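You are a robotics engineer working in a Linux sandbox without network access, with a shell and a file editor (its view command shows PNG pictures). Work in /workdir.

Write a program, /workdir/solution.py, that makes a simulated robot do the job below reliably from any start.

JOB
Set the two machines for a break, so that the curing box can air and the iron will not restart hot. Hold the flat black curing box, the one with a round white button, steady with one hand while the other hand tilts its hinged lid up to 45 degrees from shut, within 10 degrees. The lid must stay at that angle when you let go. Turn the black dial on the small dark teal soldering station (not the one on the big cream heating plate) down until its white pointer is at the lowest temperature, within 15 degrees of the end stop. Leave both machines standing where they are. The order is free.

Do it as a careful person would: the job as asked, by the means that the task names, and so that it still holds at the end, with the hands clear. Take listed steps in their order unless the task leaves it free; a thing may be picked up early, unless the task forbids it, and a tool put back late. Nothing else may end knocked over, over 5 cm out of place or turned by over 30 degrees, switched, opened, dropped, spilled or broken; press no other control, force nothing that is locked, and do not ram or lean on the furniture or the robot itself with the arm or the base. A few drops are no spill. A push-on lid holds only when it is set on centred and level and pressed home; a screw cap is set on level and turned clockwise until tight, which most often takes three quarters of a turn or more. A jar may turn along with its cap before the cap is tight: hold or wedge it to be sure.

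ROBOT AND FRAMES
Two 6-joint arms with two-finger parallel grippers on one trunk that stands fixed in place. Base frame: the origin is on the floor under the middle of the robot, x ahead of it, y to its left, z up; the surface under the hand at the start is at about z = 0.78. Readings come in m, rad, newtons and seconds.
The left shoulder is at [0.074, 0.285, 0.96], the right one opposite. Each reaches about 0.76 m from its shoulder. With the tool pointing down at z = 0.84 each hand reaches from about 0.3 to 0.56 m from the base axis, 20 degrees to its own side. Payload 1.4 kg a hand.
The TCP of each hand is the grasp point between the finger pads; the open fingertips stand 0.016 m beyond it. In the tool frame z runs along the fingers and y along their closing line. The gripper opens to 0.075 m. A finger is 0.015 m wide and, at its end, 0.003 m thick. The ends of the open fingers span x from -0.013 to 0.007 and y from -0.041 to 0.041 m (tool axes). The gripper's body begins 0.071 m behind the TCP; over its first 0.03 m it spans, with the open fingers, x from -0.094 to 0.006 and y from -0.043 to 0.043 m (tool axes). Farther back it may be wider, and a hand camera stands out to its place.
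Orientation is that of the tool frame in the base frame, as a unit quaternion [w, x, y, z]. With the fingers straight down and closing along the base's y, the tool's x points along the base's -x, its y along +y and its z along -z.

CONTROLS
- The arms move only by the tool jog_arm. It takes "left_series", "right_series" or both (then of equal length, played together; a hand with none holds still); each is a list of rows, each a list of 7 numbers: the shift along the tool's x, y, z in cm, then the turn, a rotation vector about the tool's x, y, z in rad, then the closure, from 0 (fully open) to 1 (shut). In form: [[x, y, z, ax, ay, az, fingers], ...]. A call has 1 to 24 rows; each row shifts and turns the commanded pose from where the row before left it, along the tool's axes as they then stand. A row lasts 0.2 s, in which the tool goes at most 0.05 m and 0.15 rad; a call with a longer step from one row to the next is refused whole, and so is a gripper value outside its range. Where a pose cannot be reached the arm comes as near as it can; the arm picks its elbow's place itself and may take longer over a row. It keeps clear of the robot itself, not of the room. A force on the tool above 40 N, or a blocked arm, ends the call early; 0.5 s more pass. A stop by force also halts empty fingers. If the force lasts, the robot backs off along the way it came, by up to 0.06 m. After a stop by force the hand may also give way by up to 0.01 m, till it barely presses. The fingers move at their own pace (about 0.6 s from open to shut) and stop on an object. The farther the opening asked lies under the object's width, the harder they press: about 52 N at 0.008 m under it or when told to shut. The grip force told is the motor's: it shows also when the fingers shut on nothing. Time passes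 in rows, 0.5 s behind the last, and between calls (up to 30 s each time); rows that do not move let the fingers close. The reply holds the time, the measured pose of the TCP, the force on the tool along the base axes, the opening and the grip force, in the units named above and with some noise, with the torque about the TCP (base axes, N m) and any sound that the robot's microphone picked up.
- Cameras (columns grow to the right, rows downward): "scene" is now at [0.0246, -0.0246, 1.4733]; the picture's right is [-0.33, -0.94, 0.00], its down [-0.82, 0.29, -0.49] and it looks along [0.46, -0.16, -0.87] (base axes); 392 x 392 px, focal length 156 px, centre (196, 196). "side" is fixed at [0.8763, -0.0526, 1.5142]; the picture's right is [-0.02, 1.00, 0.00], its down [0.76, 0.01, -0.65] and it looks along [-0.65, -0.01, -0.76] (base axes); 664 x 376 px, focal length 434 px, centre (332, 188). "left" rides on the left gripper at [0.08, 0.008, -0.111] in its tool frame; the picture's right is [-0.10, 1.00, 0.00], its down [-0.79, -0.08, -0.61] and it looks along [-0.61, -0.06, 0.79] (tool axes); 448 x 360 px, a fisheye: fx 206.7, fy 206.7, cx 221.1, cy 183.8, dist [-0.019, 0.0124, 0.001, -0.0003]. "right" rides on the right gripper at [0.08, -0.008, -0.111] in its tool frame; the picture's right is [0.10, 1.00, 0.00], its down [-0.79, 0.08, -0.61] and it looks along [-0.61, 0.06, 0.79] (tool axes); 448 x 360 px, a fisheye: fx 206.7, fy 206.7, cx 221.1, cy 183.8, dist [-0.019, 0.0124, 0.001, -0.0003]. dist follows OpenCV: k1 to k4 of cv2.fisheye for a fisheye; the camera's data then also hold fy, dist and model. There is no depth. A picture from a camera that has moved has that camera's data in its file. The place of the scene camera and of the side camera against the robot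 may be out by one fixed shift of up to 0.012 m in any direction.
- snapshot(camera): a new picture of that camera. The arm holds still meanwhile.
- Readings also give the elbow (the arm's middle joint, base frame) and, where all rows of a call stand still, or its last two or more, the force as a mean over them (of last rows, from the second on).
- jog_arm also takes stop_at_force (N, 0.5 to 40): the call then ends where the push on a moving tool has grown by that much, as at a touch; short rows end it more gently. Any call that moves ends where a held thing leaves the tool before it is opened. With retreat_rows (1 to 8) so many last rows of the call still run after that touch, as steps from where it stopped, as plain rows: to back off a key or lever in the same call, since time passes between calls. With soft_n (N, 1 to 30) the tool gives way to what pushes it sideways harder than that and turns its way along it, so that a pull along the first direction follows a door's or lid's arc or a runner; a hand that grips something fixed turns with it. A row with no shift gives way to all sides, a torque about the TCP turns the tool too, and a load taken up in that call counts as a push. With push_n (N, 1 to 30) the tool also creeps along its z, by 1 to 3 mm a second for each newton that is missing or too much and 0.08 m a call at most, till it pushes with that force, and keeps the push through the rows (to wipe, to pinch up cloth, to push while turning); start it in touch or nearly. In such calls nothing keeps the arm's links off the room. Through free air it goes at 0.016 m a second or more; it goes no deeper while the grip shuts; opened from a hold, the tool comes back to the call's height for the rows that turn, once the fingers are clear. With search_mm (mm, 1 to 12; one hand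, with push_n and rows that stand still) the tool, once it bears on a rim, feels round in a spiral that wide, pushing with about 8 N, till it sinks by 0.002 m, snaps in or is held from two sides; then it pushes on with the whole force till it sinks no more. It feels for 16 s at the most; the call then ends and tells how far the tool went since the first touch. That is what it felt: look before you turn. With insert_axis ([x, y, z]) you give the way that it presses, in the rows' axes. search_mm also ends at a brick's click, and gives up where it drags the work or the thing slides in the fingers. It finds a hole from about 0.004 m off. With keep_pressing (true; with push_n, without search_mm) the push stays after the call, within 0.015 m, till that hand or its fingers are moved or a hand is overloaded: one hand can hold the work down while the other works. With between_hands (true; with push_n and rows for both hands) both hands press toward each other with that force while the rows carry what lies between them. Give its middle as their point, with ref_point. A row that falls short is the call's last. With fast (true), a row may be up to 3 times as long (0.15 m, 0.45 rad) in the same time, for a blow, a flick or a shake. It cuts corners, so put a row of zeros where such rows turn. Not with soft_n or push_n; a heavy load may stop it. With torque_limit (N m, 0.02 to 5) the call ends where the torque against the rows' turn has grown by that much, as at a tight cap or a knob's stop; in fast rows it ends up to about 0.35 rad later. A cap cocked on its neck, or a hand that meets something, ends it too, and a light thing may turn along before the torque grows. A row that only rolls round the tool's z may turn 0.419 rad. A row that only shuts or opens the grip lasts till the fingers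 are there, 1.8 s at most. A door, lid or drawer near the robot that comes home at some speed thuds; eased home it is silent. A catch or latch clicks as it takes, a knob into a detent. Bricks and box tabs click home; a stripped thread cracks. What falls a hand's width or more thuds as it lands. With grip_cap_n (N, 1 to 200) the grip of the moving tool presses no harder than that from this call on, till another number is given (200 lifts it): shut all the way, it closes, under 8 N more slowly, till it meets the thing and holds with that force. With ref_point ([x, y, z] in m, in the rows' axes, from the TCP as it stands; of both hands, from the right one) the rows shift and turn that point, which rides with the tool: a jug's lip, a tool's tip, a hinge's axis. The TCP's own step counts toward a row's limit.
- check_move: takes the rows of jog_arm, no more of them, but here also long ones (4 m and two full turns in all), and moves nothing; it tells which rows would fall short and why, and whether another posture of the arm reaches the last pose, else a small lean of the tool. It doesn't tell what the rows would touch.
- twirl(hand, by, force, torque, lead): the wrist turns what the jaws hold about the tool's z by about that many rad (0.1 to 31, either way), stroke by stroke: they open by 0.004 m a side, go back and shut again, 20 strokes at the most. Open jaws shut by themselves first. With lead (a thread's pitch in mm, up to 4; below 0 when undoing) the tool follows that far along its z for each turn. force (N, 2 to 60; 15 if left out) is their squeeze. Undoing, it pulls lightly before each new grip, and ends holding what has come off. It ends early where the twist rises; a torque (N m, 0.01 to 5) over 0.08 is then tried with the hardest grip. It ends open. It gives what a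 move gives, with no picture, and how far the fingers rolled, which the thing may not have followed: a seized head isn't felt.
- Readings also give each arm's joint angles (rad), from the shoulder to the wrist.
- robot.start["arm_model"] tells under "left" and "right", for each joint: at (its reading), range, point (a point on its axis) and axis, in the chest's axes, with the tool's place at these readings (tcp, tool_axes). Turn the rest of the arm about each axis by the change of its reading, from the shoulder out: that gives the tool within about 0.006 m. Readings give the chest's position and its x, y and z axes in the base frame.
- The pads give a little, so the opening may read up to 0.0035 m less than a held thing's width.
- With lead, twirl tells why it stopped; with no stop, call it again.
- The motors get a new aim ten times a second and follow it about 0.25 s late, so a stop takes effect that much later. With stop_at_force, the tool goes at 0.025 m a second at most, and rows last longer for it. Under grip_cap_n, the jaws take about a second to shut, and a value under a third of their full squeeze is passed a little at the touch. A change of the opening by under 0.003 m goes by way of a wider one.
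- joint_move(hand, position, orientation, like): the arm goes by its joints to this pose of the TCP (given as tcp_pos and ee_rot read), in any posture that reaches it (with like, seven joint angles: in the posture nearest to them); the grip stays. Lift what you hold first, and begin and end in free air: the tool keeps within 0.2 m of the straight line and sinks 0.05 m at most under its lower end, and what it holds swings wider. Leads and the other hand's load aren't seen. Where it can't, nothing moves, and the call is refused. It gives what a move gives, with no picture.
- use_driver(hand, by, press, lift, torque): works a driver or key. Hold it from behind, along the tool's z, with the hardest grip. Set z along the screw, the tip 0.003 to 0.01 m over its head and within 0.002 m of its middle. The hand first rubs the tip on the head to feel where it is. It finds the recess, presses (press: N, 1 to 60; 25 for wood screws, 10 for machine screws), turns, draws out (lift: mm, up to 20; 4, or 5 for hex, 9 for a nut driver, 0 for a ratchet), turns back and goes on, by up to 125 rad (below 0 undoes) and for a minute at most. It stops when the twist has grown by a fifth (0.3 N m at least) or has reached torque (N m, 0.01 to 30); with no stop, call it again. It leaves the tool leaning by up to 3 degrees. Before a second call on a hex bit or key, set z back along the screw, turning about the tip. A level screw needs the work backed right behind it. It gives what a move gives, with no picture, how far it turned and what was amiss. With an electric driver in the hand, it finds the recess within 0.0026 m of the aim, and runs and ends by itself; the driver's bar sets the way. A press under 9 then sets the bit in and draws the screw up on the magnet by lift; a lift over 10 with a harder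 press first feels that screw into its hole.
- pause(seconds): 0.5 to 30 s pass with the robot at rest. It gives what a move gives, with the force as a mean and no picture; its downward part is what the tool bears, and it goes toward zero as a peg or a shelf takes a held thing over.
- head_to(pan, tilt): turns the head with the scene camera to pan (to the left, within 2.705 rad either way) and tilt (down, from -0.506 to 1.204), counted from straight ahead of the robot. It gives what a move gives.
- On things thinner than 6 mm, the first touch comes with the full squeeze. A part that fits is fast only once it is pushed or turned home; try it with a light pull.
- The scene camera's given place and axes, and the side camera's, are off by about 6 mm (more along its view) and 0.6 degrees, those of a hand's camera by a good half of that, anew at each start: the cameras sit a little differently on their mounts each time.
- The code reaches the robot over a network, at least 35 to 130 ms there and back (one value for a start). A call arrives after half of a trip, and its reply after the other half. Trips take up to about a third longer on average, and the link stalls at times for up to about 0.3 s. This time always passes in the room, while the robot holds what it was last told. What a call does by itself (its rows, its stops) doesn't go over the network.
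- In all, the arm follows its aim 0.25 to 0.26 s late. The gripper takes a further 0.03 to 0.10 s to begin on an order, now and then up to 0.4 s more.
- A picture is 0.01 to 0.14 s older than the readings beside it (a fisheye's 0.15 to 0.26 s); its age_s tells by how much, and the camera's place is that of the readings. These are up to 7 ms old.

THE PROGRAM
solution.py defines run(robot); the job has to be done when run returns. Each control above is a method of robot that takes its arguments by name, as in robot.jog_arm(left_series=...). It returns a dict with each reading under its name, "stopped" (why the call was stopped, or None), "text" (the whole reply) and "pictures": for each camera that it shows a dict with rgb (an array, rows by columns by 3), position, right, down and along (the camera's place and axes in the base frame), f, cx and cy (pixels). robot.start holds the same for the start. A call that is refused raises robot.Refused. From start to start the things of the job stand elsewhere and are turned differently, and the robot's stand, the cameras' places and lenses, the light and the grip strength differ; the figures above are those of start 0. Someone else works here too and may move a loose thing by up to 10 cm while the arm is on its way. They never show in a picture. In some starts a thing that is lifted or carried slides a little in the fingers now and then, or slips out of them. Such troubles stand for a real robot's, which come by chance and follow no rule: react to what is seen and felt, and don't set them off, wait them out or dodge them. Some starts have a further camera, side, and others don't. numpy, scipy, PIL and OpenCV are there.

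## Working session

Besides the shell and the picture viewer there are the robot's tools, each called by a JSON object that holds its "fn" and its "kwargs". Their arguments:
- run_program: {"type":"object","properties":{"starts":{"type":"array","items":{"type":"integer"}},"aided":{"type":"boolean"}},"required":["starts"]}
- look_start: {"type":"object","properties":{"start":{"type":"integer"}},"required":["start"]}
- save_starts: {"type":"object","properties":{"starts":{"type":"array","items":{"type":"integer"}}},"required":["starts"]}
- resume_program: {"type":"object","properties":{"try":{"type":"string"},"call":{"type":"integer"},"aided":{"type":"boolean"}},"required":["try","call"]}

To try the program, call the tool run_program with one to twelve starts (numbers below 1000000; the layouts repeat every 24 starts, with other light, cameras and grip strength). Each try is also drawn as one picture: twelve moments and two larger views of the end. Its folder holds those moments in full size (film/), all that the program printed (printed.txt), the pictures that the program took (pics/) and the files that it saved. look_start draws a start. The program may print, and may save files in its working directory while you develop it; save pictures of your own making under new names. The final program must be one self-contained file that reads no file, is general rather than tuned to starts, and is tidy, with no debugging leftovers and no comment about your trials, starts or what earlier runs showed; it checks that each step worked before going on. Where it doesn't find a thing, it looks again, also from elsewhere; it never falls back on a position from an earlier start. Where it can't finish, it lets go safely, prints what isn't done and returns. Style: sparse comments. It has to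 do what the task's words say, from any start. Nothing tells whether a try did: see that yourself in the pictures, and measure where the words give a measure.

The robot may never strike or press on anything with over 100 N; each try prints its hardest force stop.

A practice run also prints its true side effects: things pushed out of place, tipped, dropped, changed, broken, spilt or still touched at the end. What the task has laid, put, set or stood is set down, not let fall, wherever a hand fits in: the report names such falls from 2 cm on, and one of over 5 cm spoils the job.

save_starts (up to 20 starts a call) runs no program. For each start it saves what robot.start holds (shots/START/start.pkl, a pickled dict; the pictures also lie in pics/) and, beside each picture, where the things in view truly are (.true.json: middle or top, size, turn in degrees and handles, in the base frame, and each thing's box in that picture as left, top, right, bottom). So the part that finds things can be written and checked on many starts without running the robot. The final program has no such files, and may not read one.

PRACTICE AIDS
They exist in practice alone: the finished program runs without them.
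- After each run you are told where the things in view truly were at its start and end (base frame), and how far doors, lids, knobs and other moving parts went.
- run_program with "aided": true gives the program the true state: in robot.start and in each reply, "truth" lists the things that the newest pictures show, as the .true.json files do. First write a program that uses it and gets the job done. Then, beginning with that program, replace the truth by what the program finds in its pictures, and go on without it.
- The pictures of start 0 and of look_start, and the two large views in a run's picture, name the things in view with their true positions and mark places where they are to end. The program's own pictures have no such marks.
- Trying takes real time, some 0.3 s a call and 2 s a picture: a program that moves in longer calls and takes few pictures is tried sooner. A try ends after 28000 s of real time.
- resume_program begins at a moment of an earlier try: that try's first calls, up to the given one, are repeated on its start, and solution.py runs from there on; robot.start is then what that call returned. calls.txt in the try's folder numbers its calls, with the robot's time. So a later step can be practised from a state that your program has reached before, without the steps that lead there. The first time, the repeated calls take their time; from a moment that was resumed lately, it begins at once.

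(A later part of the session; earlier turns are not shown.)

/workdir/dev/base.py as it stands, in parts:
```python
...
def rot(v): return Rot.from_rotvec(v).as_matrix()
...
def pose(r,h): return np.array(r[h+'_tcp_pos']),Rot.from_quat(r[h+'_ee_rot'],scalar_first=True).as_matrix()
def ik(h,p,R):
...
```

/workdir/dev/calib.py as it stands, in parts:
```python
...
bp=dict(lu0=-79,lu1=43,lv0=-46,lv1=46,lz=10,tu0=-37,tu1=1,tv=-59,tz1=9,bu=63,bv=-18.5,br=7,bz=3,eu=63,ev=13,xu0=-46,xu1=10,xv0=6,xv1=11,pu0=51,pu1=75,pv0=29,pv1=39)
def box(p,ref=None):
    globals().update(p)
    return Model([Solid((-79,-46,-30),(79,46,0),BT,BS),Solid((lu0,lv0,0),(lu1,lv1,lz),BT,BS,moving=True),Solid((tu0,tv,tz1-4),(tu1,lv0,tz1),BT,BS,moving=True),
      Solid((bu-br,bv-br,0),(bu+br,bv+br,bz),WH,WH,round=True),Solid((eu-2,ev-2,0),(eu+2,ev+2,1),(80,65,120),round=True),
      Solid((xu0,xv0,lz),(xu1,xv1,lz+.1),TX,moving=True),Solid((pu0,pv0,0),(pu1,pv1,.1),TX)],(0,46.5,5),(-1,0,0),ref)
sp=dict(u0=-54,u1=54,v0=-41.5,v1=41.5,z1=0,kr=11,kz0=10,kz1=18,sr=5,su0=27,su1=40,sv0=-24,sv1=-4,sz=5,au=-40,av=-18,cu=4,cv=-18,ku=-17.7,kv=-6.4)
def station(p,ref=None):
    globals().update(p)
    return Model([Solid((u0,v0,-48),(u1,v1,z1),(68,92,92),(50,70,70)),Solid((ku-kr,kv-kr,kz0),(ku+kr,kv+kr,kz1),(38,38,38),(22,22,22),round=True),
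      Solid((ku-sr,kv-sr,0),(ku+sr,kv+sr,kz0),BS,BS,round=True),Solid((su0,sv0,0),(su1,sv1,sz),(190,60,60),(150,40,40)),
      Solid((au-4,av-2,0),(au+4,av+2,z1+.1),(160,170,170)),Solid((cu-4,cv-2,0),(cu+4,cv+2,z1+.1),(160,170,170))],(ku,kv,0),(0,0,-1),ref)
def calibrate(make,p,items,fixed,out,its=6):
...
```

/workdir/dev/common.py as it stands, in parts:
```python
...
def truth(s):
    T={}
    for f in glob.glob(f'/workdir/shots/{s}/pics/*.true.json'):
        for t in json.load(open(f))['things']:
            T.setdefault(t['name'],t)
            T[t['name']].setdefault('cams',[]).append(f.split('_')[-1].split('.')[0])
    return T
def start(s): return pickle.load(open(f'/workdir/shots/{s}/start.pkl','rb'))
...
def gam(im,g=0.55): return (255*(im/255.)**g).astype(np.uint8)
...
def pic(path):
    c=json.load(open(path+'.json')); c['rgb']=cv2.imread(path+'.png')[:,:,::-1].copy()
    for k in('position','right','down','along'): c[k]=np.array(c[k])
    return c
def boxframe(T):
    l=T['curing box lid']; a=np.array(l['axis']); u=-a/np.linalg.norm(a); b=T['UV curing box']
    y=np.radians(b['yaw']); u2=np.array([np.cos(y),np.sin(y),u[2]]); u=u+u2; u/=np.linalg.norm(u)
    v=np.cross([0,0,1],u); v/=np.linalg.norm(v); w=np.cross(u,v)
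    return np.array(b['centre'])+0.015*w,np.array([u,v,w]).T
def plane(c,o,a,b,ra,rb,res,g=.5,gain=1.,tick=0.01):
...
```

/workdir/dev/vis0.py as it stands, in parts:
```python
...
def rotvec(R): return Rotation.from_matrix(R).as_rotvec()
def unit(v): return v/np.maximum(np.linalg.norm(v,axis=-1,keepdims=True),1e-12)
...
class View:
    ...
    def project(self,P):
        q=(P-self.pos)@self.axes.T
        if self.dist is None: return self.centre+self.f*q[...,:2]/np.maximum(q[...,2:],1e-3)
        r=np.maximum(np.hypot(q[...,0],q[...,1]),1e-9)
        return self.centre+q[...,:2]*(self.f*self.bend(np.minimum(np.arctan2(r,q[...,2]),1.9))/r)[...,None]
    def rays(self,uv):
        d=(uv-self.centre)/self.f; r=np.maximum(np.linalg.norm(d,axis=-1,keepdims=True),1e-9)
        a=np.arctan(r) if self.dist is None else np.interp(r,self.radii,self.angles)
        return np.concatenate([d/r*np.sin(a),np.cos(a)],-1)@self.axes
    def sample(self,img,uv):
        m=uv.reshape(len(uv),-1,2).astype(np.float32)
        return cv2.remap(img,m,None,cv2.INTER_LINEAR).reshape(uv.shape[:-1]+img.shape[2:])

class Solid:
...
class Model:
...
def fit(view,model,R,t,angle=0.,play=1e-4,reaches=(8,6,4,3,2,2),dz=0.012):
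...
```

View /workdir/dev/out/a.png

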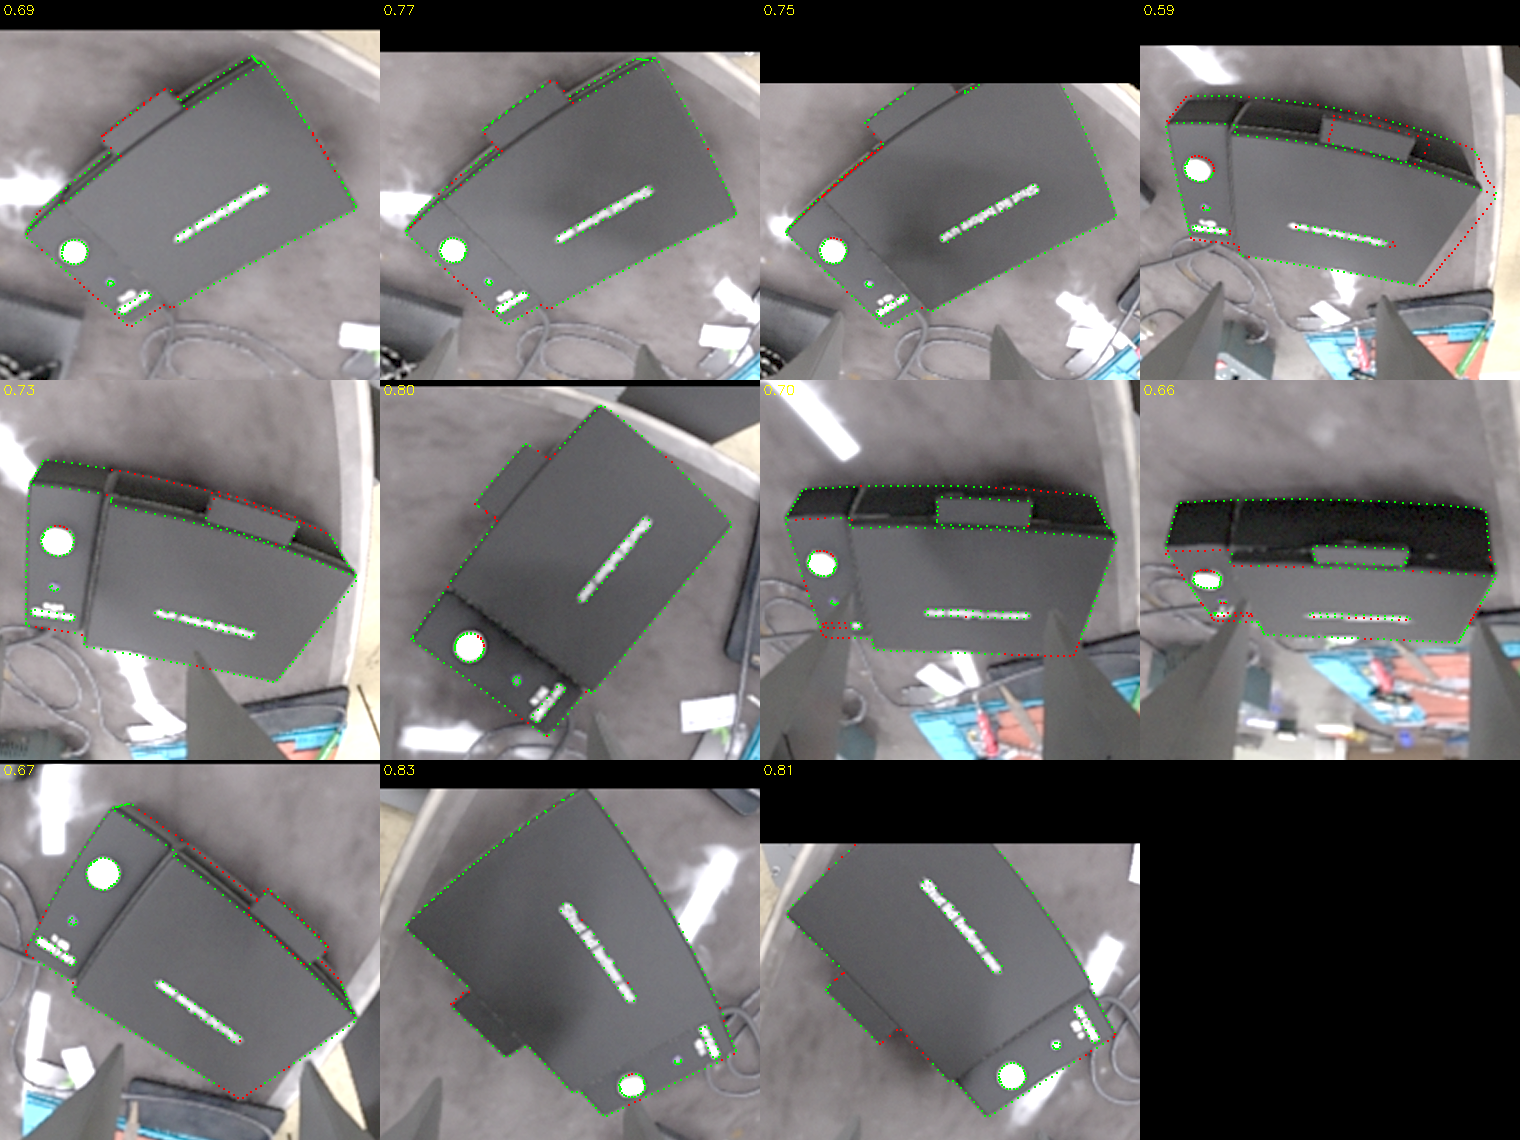

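View /workdir/dev/out/b.png

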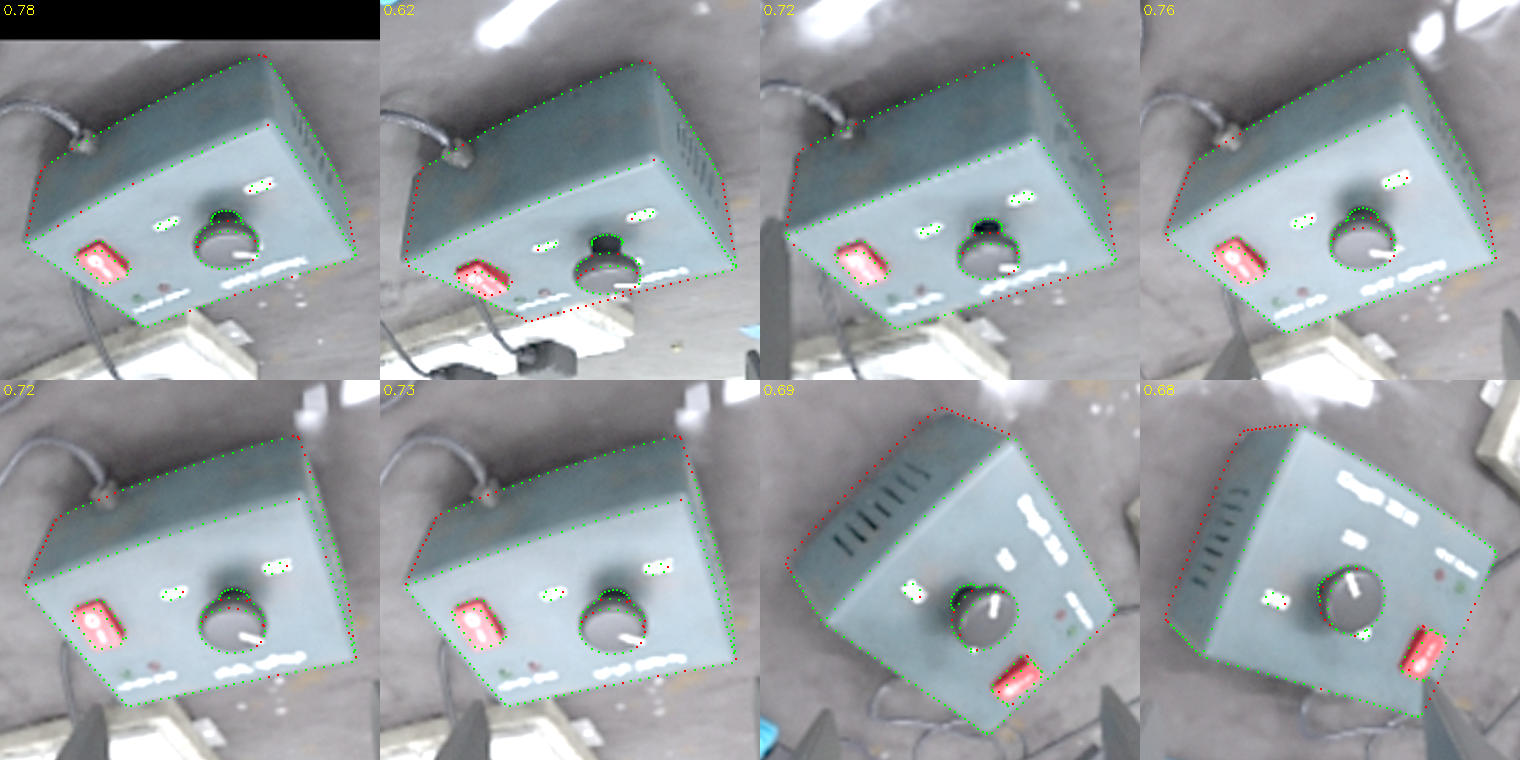

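```bash
cd /workdir/dev; cat > err1.py <<'E'
from calib import *
from base import ik,pose
bp.update({'lu0': -80, 'lu1': 43, 'lz': 9, 'tu0': -38, 'tu1': 2, 'tv': -61, 'tz1': 7, 'bu': 63.5, 'bv': -18.3, 'br': 7.4, 'bz': 3.5, 'eu': 63.5, 'ev': 12, 'xu0': -46.3, 'xu1': 10.3, 'xv0': 7.5, 'xv1': 12.5, 'pu0': 51, 'pu1': 75.7, 'pv0': 31.3, 'pv1': 36.3})
sp.update({'u0': -54.3, 'u1': 54.0, 'v0': -41.7, 'v1': 41, 'kr': 11.2, 'kz0': 11.0, 'kz1': 16.7, 'sr': 5.6, 'su0': 28.4, 'su1': 41.5, 'sv0': -25.1, 'sv1': -4.5, 'sz': 5.2, 'au': -36.9, 'av': -16.6, 'cu': 2.1, 'cv': -16.8})
B=box(bp); S=station(sp); ims=[]
for run,s in(('003_start2',2),('004_start15',15)):
    L=pickle.load(open(f'../runs/{run}/log.pkl','rb')); last=None
    for tag,r,cmd in L:
        if 'left_tcp_pos' in r: prev=last; last=r
        for h in('left','right'):
            if tag.startswith('snap '+h):
                v=View(r['pictures'][h])
                if h=='right': o,R=boxframe(truth(s)); m=B
                else: R=rot([0,0,-np.pi/2]); o=np.array(truth(s)['temperature dial']['pivot'])-R@[-.0177,-.0064,0]; m=S
                Rf,tf,_,q=max([fit(v,m,R,o+[dx,dy,0]) for dx in(-.02,-.01,0,.01,.02) for dy in(-.02,-.01,0,.01,.02)],key=lambda r:r[3])
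                Rf,tf,_,q=fit(v,m,Rf,tf,reaches=(3,2,2))
                if q<.5: continue
                p,Rt=pose(last,h); E=R@Rf.T; pt=E@(p-tf)+o; Rtt=E@Rt
                dq=np.degrees(ik(h,pt,Rtt)[0]-ik(h,p,Rt)[0])[[0,1,3,4,5,6]]
                print(s,h[0],'%.2f'%q,'dp',(1000*(pt-p)).round(0),'dR',np.degrees(rotvec(E)).round(1),'dq',dq.round(1),'q',np.array(last[h+'_joint angles'])[[0,1,3,4,5,6]].round(1))
                if h=='left' and s==15: ims.append(plane(r['pictures'][h],tf,Rf[:,0],-Rf[:,1],(-.06,.06),(-.05,.05),.00025,g=.8))
cv2.imwrite('out/a.png',np.hstack([ims[0],ims[4],ims[5]]))
E
python err1.py
```

```text
2 l 0.65 dp [-8. -5.  5.] dR [1.1 1.7 3.2] dq [ 1.4  0.7 -1.8  3.1  1.1  4.5] q [0.4 0.1 1.6 1.2 1.6 0. ]
2 l 0.76 dp [-8.  3. -4.] dR [0.  2.6 1.4] dq [-0.1 -0.  -0.4  2.8  0.3  1.6] q [ 0.4  0.7  1.2  0.5  1.5 -0.1]
2 l 0.61 dp [-6.  4. -2.] dR [0.4 3.9 1.4] dq [-0.3  1.2 -3.6  6.2  0.1  1.5] q [ 0.4  0.7  1.4  0.3  1.5 -0.1]
2 l 0.69 dp [-5.  4.  4.] dR [0.4 2.3 1.9] dq [-0.3  1.  -3.   4.2  0.2  1.7] q [ 0.4  0.7  1.1  1.   1.5 -0.1]
2 r 0.63 dp [-1.  2. 14.] dR [ 1.4 -2.3  3. ] dq [ 0.2 -2.6  0.4 -0.6 -1.1 -2.7] q [0.4 0.4 1.5 1.1 1.6 0.2]
2 r 0.70 dp [-3.  3. 10.] dR [ 1.6 -3.5  3.1] dq [ 0.6 -4.4  4.7 -4.2 -0.6 -2.5] q [0.4 0.6 1.4 1.  1.6 0.1]
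2 r 0.69 dp [-5.  5.  8.] dR [ 1.4 -4.6  2.8] dq [ 1.1 -6.2  8.5 -7.1  0.1 -1.8] q [0.4 0.8 1.2 1.1 1.6 0.1]
2 r 0.68 dp [-4.  1. 12.] dR [ 0.5 -5.5  1.8] dq [ 1.  -5.4  5.4 -4.9  1.1 -1.4] q [ 0.4  0.3  1.9  0.6  1.3 -0.6]
2 r 0.72 dp [-2.  2. 10.] dR [ 1.2 -5.   2.6] dq [ 0.6 -5.2  6.  -5.6 -0.1 -2.1] q [ 0.3  0.5  1.6  0.8  1.4 -0.7]
2 r 0.68 dp [-0.  2.  8.] dR [ 1.8 -2.9  3. ] dq [ 0.4 -3.5  3.3 -3.2 -0.6 -2.6] q [0.4 0.6 1.2 1.3 1.6 0.1]
15 r 0.79 dp [-0. -4.  8.] dR [-0.8 -0.3 -3. ] dq [-0.7 -0.8 -0.4  1.1  0.3  2.5] q [0.3 0.9 0.9 1.5 1.6 0.1]
15 r 0.67 dp [ -7. -12.   5.] dR [-0.3  0.7 -3.8] dq [-1.5 -2.3  1.3  1.3  0.5  2.3] q [ 0.4  0.2  2.1  0.7  1.4 -0.7]
15 r 0.68 dp [ -9. -11.   1.] dR [ 0.9  2.2 -3. ] dq [-3.1 -1.1  0.4  2.8 -1.   0.3] q [ 0.1 -0.1  2.4  0.5  1.  -1. ]
15 r 0.68 dp [ -2. -15.   6.] dR [ 1.4  0.3 -3.5] dq [-2.8 -2.8  1.9  0.3 -1.3  0.8] q [ 0.6  0.3  1.9  0.9  1.4 -1.3]
15 r 0.80 dp [-0.  3.  6.] dR [-1.6  1.2 -3. ] dq [ 1.1  1.2 -3.   4.2  1.3  4.1] q [0.3 0.2 2.  0.9 1.7 1.4]
15 r 0.76 dp [-1.  1.  6.] dR [-1.   0.5 -3.1] dq [ 0.6 -0.6 -0.9  2.1  1.   3.6] q [0.2 0.3 1.9 0.9 1.6 1.2]
15 l 0.77 dp [-1.  8.  3.] dR [-0.8  1.3  1. ] dq [-1.1 -0.7  0.3  1.1 -1.2  0.5] q [0.5 1.1 0.6 1.1 1.6 0. ]
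15 l 0.72 dp [-3.  6.  2.] dR [0.  1.7 1.4] dq [-0.6  2.3 -5.4  4.6 -0.4  1. ] q [0.5 1.1 0.4 1.2 1.6 0.2]
15 l 0.73 dp [-3.  9. -1.] dR [-1.2  1.7  0.4] dq [-1.3 -3.7  7.4 -2.8 -2.  -0.1] q [0.5 1.2 0.4 1.2 1.6 0.2]
15 l 0.68 dp [-2.  3. -6.] dR [0.2 2.4 0.7] dq [-0.3  1.2 -1.6  2.4 -0.6  0.8] q [ 0.5  0.6  1.5  0.5  1.3 -1.6]
15 l 0.68 dp [-1.  7. -5.] dR [0.1 1.8 0.7] dq [-0.9  0.5 -0.4  1.5 -0.8  0.2] q [ 0.5  0.6  1.6  0.5  1.4 -2.1]
15 l 0.68 dp [-1.  7. -6.] dR [0.1 1.9 0.7] dq [-0.9  0.6 -0.5  1.6 -0.8  0.2] q [ 0.5  0.6  1.6  0.5  1.4 -2.1]
15 l 0.57 dp [-17.   3.  24.] dR [1.7 1.8 3.7] dq [-0.1 -7.9  1.7 -0.   1.3  8.7] q [-0.1  0.2  1.9  1.2  0.4 -2.1]
15 l 0.57 dp [-16.   2.  23.] dR [1.6 1.8 3.7] dq [ 0.  -7.7  1.8 -0.6  1.2  9. ] q [-0.1  0.2  1.9  1.2  0.4 -2.1]
15 r 0.67 dp [-3. -6. 11.] dR [ 0.   1.4 -2.9] dq [-1.5 -0.4 -1.7  3.4 -0.6  1.4] q [0.4 0.1 1.8 1.2 1.6 0.5]
15 l 0.57 dp [-15.   3.  23.] dR [1.5 1.9 3.6] dq [-0.1 -7.3  1.5 -0.1  1.1  8.5] q [-0.1  0.2  1.9  1.2  0.4 -2.1]
15 l 0.57 dp [-15.   3.  22.] dR [1.4 1.8 3.4] dq [-0.3 -6.8  1.3  0.4  1.   7.6] q [-0.1  0.2  1.9  1.2  0.4 -2.1]
```

View /workdir/dev/out/a.png

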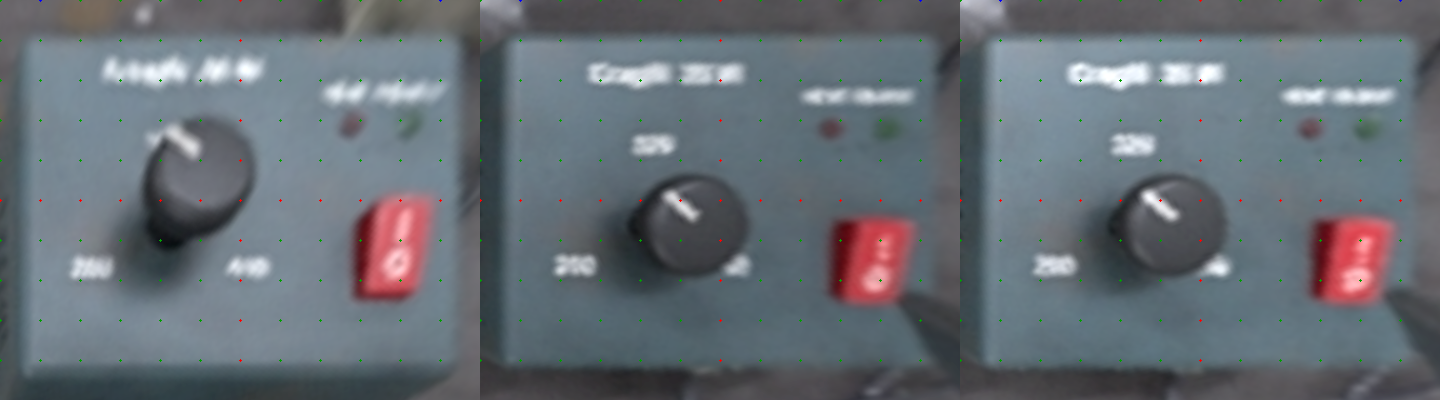

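```bash
cd /workdir/dev; cat > fan0.py <<'E'
from calib import *
from base import pose
fp=dict(bu=60,bv=42.5,bz=14,hu=56,hv0=0,hv1=36,hz=124,su0=29,su1=41,sv0=-34,sv1=-14,sz=19)
def fan(p,ref=None):
    globals().update(p)
    return Model([Solid((-bu,-bv,0),(bu,bv,bz),(42,42,44),(24,24,25)),Solid((-hu,hv0,bz),(hu,hv1,hz),(50,50,52),(24,24,25)),
      Solid((su0,sv0,bz),(su1,sv1,sz),(150,45,45),(100,25,25))],(0,0,0),(0,0,1),ref)
it=[]; R=rot([0,0,-np.pi/2]); ims=[]
for s,c in((0,'right'),(2,'right'),(15,'right'),(19,'right'),(10,'right'),(3,'right'),(2,'side'),(3,'side'),(16,'side'),(0,'side'),(14,'side'),(5,'side')):
    o=np.array(truth(s)['temperature dial']['pivot'])+[-.044,-.313,-.048]; it.append((View(start(s)['pictures'][c]),R,o))
calibrate(fan,fp,it,('bu','hz','bv'),'out/a.png')
cv2.imwrite('out/a.png',cv2.resize(cv2.imread('out/a.png'),None,fx=.7,fy=.7,interpolation=cv2.INTER_AREA))
c=pic('../runs/003_start2/pics/009_left')
im=cv2.resize(gam(c['rgb'],.5)[140:300,80:380,::-1],None,fx=4,fy=4,interpolation=cv2.INTER_CUBIC); cv2.imwrite('out/b.png',im)
E
python fan0.py
```

```text
[0.441  0.401  0.621  0.6594 0.4454 0.5222 0.5652 0.5954 0.4578 0.5746 0.5674 0.577 ]
[0.4838 0.3913 0.6726 0.7061 0.4385 0.5684 0.5835 0.6241 0.4814 0.5921 0.6252 0.6441]
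[0.4737 0.3913 0.6788 0.7121 0.4352 0.5718 0.5961 0.6151 0.5021 0.6282 0.6555 0.6744]
[0.4716 0.3897 0.6828 0.7125 0.4367 0.5774 0.6014 0.6059 0.5109 0.6452 0.6855 0.7   ]
[0.4692 0.3861 0.6841 0.7173 0.4397 0.5822 0.604  0.6012 0.5237 0.6421 0.6984 0.7136]
[0.4692 0.3832 0.6838 0.7201 0.4392 0.5826 0.6039 0.6016 0.5238 0.6268 0.7006 0.7135]
{'bu': 60.0, 'bv': 42.5, 'bz': 10.8, 'hu': 56.0, 'hv0': 3.2, 'hv1': 38.5, 'hz': 124.0, 'su0': 29.1, 'su1': 43.2, 'sv0': -32.2, 'sv1': -9.1, 'sz': 17.8}
```

View /workdir/dev/out/a.png

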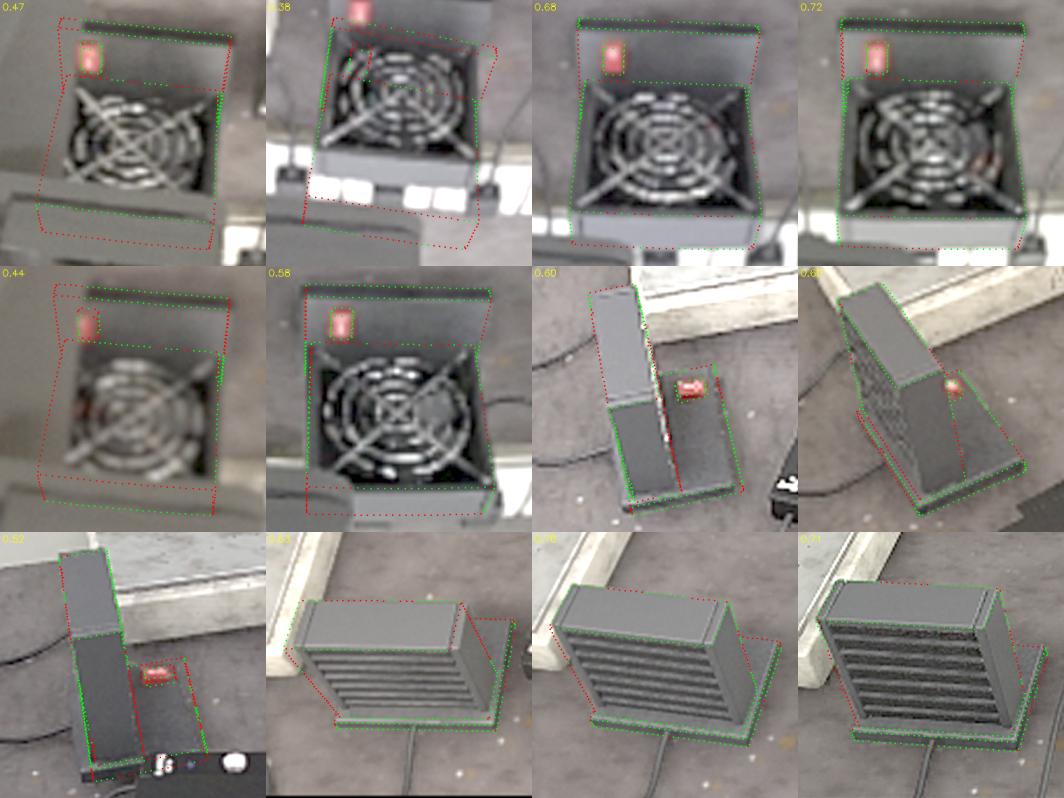

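View /workdir/dev/out/b.png

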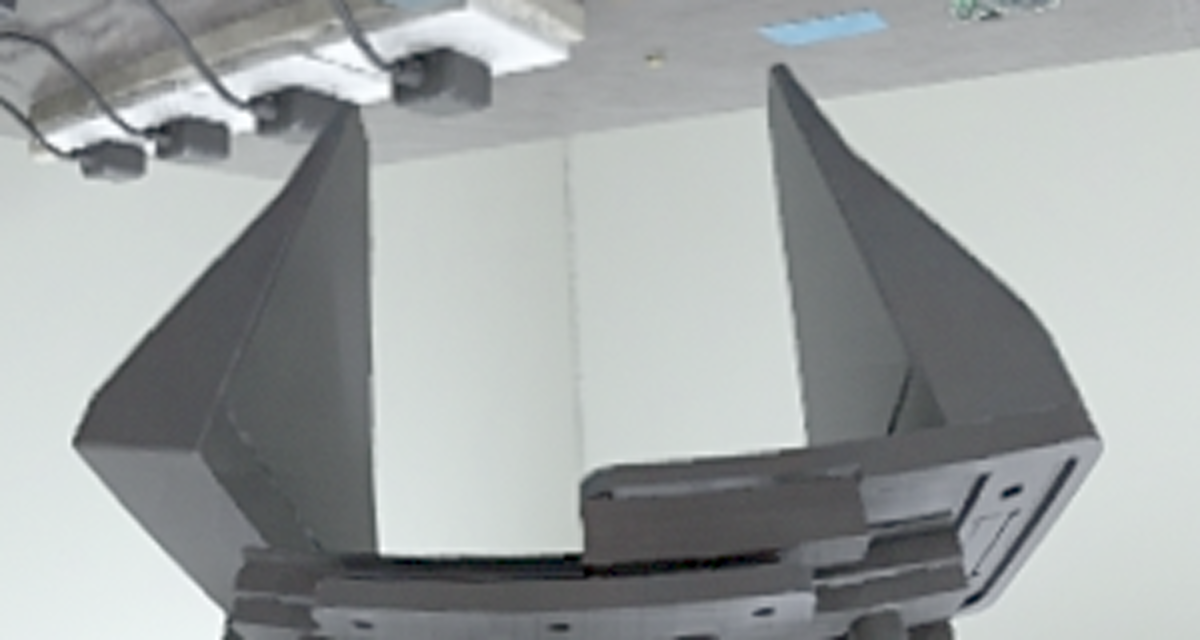

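```bash
cd /workdir/dev; cat > fing.py <<'E'
from calib import *
from base import pose
L=pickle.load(open('../runs/003_start2/log.pkl','rb'))
i=[i for i,l in enumerate(L) if l[0].startswith('snap')][2]
p0,R0=pose(L[i-1][1],'left'); v0=View(L[i][1]['pictures']['left'])
# traversed with the finger on the same side throughout
lines=[[(75,441,'x'),(92,400,'x'),(285,190,'x'),(345,101,'x'),(358,99,'y'),(367,140,'y'),(374,400,'y')],[(801,400,'y'),(768,100,'y'),(770,66,'y'),(785,64,'x'),(850,152,'x'),(1035,315,'x'),(1102,438,'x')]]
def build(d0):
    out=[]
    for s,l in zip((-1,1),lines):
        o=(v0.pos-p0)@R0+d0; P=[]
        for x,y,k in l:
            d=v0.rays(np.array([(x+.5)/4-.5+80,(y+.5)/4-.5+140]))@R0
            P.append(o+d*((0.007-o[0])/d[0] if k=='x' else (s*.0375-o[1])/d[1]))
        out.append(np.array(P))
    return out
def fitmount(out,v,p,R,sg):
    P,T=[],[]
    for l in out:
        for a,b in zip(l[:-1]*[1,sg,1],l[1:]*[1,sg,1]):
            P+=[a+(b-a)*f for f in np.linspace(.1,.9,5)]; T+=[b-a]*5
    P=np.array(P)@R.T+p; T=np.array(T)@R.T
    n=unit(v.project(P+.01*T)-v.project(P))[:,::-1]*[sg,-sg]; g=v.img.mean(2); best=np.zeros(3)
    for st,w in((.0012,1.5),(.0003,.8)):
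        a=np.arange(-6,7)*st; S=best+np.stack(np.meshgrid(a,a,a),-1).reshape(-1,3)
        uv=v.project(P-(S@R.T)[:,None])
        sc=np.tanh(np.abs(v.sample(g,uv+w*n)-v.sample(g,uv-w*n))/.3).mean(1); best=S[sc.argmax()]
    return best,sc.max()
D=[start(s) for s in range(24)]; d0=np.zeros(3)
for it in range(4):
    out=build(d0); r=[fitmount(out,View(d['pictures'][h]),*pose(d,h),sg) for d in D for h,sg in(('left',1),('right',-1))]
    S=np.array([a for a,_ in r]); print(d0*1000,np.median(S[::2],0)*1000,np.median(S[1::2],0)*1000,S.std(0)*1000,np.mean([b for _,b in r])); d0=d0-np.median(S,0)
print(fitmount(out,v0,p0,R0,1)); print((S*1000).round(1).T)
for l in build(d0): print((l*1000).round(1).tolist())
E
python fing.py
```

```text
[0. 0. 0.] [-1.65  0.15  0.15] [-0.15 -1.05 -1.95] [2.3073 2.5584 3.7557] 0.66197616
[0.75 0.6  0.15] [-0.75  0.75  0.45] [ 0.6  -1.65 -1.8 ] [2.2724 2.7928 3.6579] 0.6616879
[ 0.9   0.9  -0.15] [-0.75  1.2   0.  ] [ 0.9  -1.95 -2.55] [2.3181 2.9686 3.8308] 0.6602822
[ 0.75  1.05 -0.  ] [-0.9   1.35  0.  ] [ 0.75 -2.1  -2.25] [2.3062 3.0465 3.7804] 0.66057956
(array([0.0006, 0.0012, 0.0003]), np.float32(0.96203166))
[[ 3.   0.9 -6.  -4.2  0.9  1.2 -1.5  2.7 -0.9 -1.2  0.   1.5 -1.2 -0.6  0.9  2.4  0.  -0.9  1.8 -0.3  2.7 -0.6  2.4  3.9 -5.4  2.4 -0.9 -1.5 -1.2  2.4 -1.8  3.6  1.8
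   1.8 -2.1  2.1 -2.4 -1.2 -3.6  1.8 -4.8  0.   0.3  0.6  2.1 -1.2 -2.1 -0.9]
 [-2.4  2.7  6.  -3.6  1.2 -2.4  2.4 -1.5  2.1 -2.1  4.8 -3.3  3.6 -3.3 -1.8 -2.1 -0.6 -5.1 -3.6  1.8  0.9  0.   2.1 -1.2  0.3 -0.3  1.5 -3.9  0.  -4.5  2.4 -1.2  0.9
  -1.5  0.3 -7.8  2.1 -3.9  8.4 -3.3 -0.9 -1.8  0.6  1.5  3.6 -3.9  2.1 -0.3]
 [-6.3 -4.5  4.8  6.   0.  -5.1 -3.   1.8  3.   1.2 -1.2  1.2  0.3  4.5  0.  -7.8  0.   1.2  0.  -1.8  2.4  5.1 -0.6 -5.1  3.3 -3.3 -0.9  0.3  1.8  2.4 -0.9 -5.4  1.5
  -3.   9.  -2.7  4.8 -7.5 -1.8  0.3  1.2 -4.2 -3.9  0.3 -0.9 -4.8  1.5 -9. ]]
[[7.0, -59.9, -61.2], [7.0, -59.9, -54.4], [7.0, -41.6, -12.0], [7.0, -36.9, 13.1], [1.9, -37.5, 21.8], [-6.9, -37.5, 20.4], [-39.0, -37.5, -18.9]]
[[-25.8, 37.5, -34.4], [4.7, 37.5, 5.5], [11.6, 37.5, 5.2], [7.0, 42.1, 13.1], [7.0, 46.4, -13.6], [7.0, 62.1, -49.8], [7.0, 63.2, -69.3]]
```

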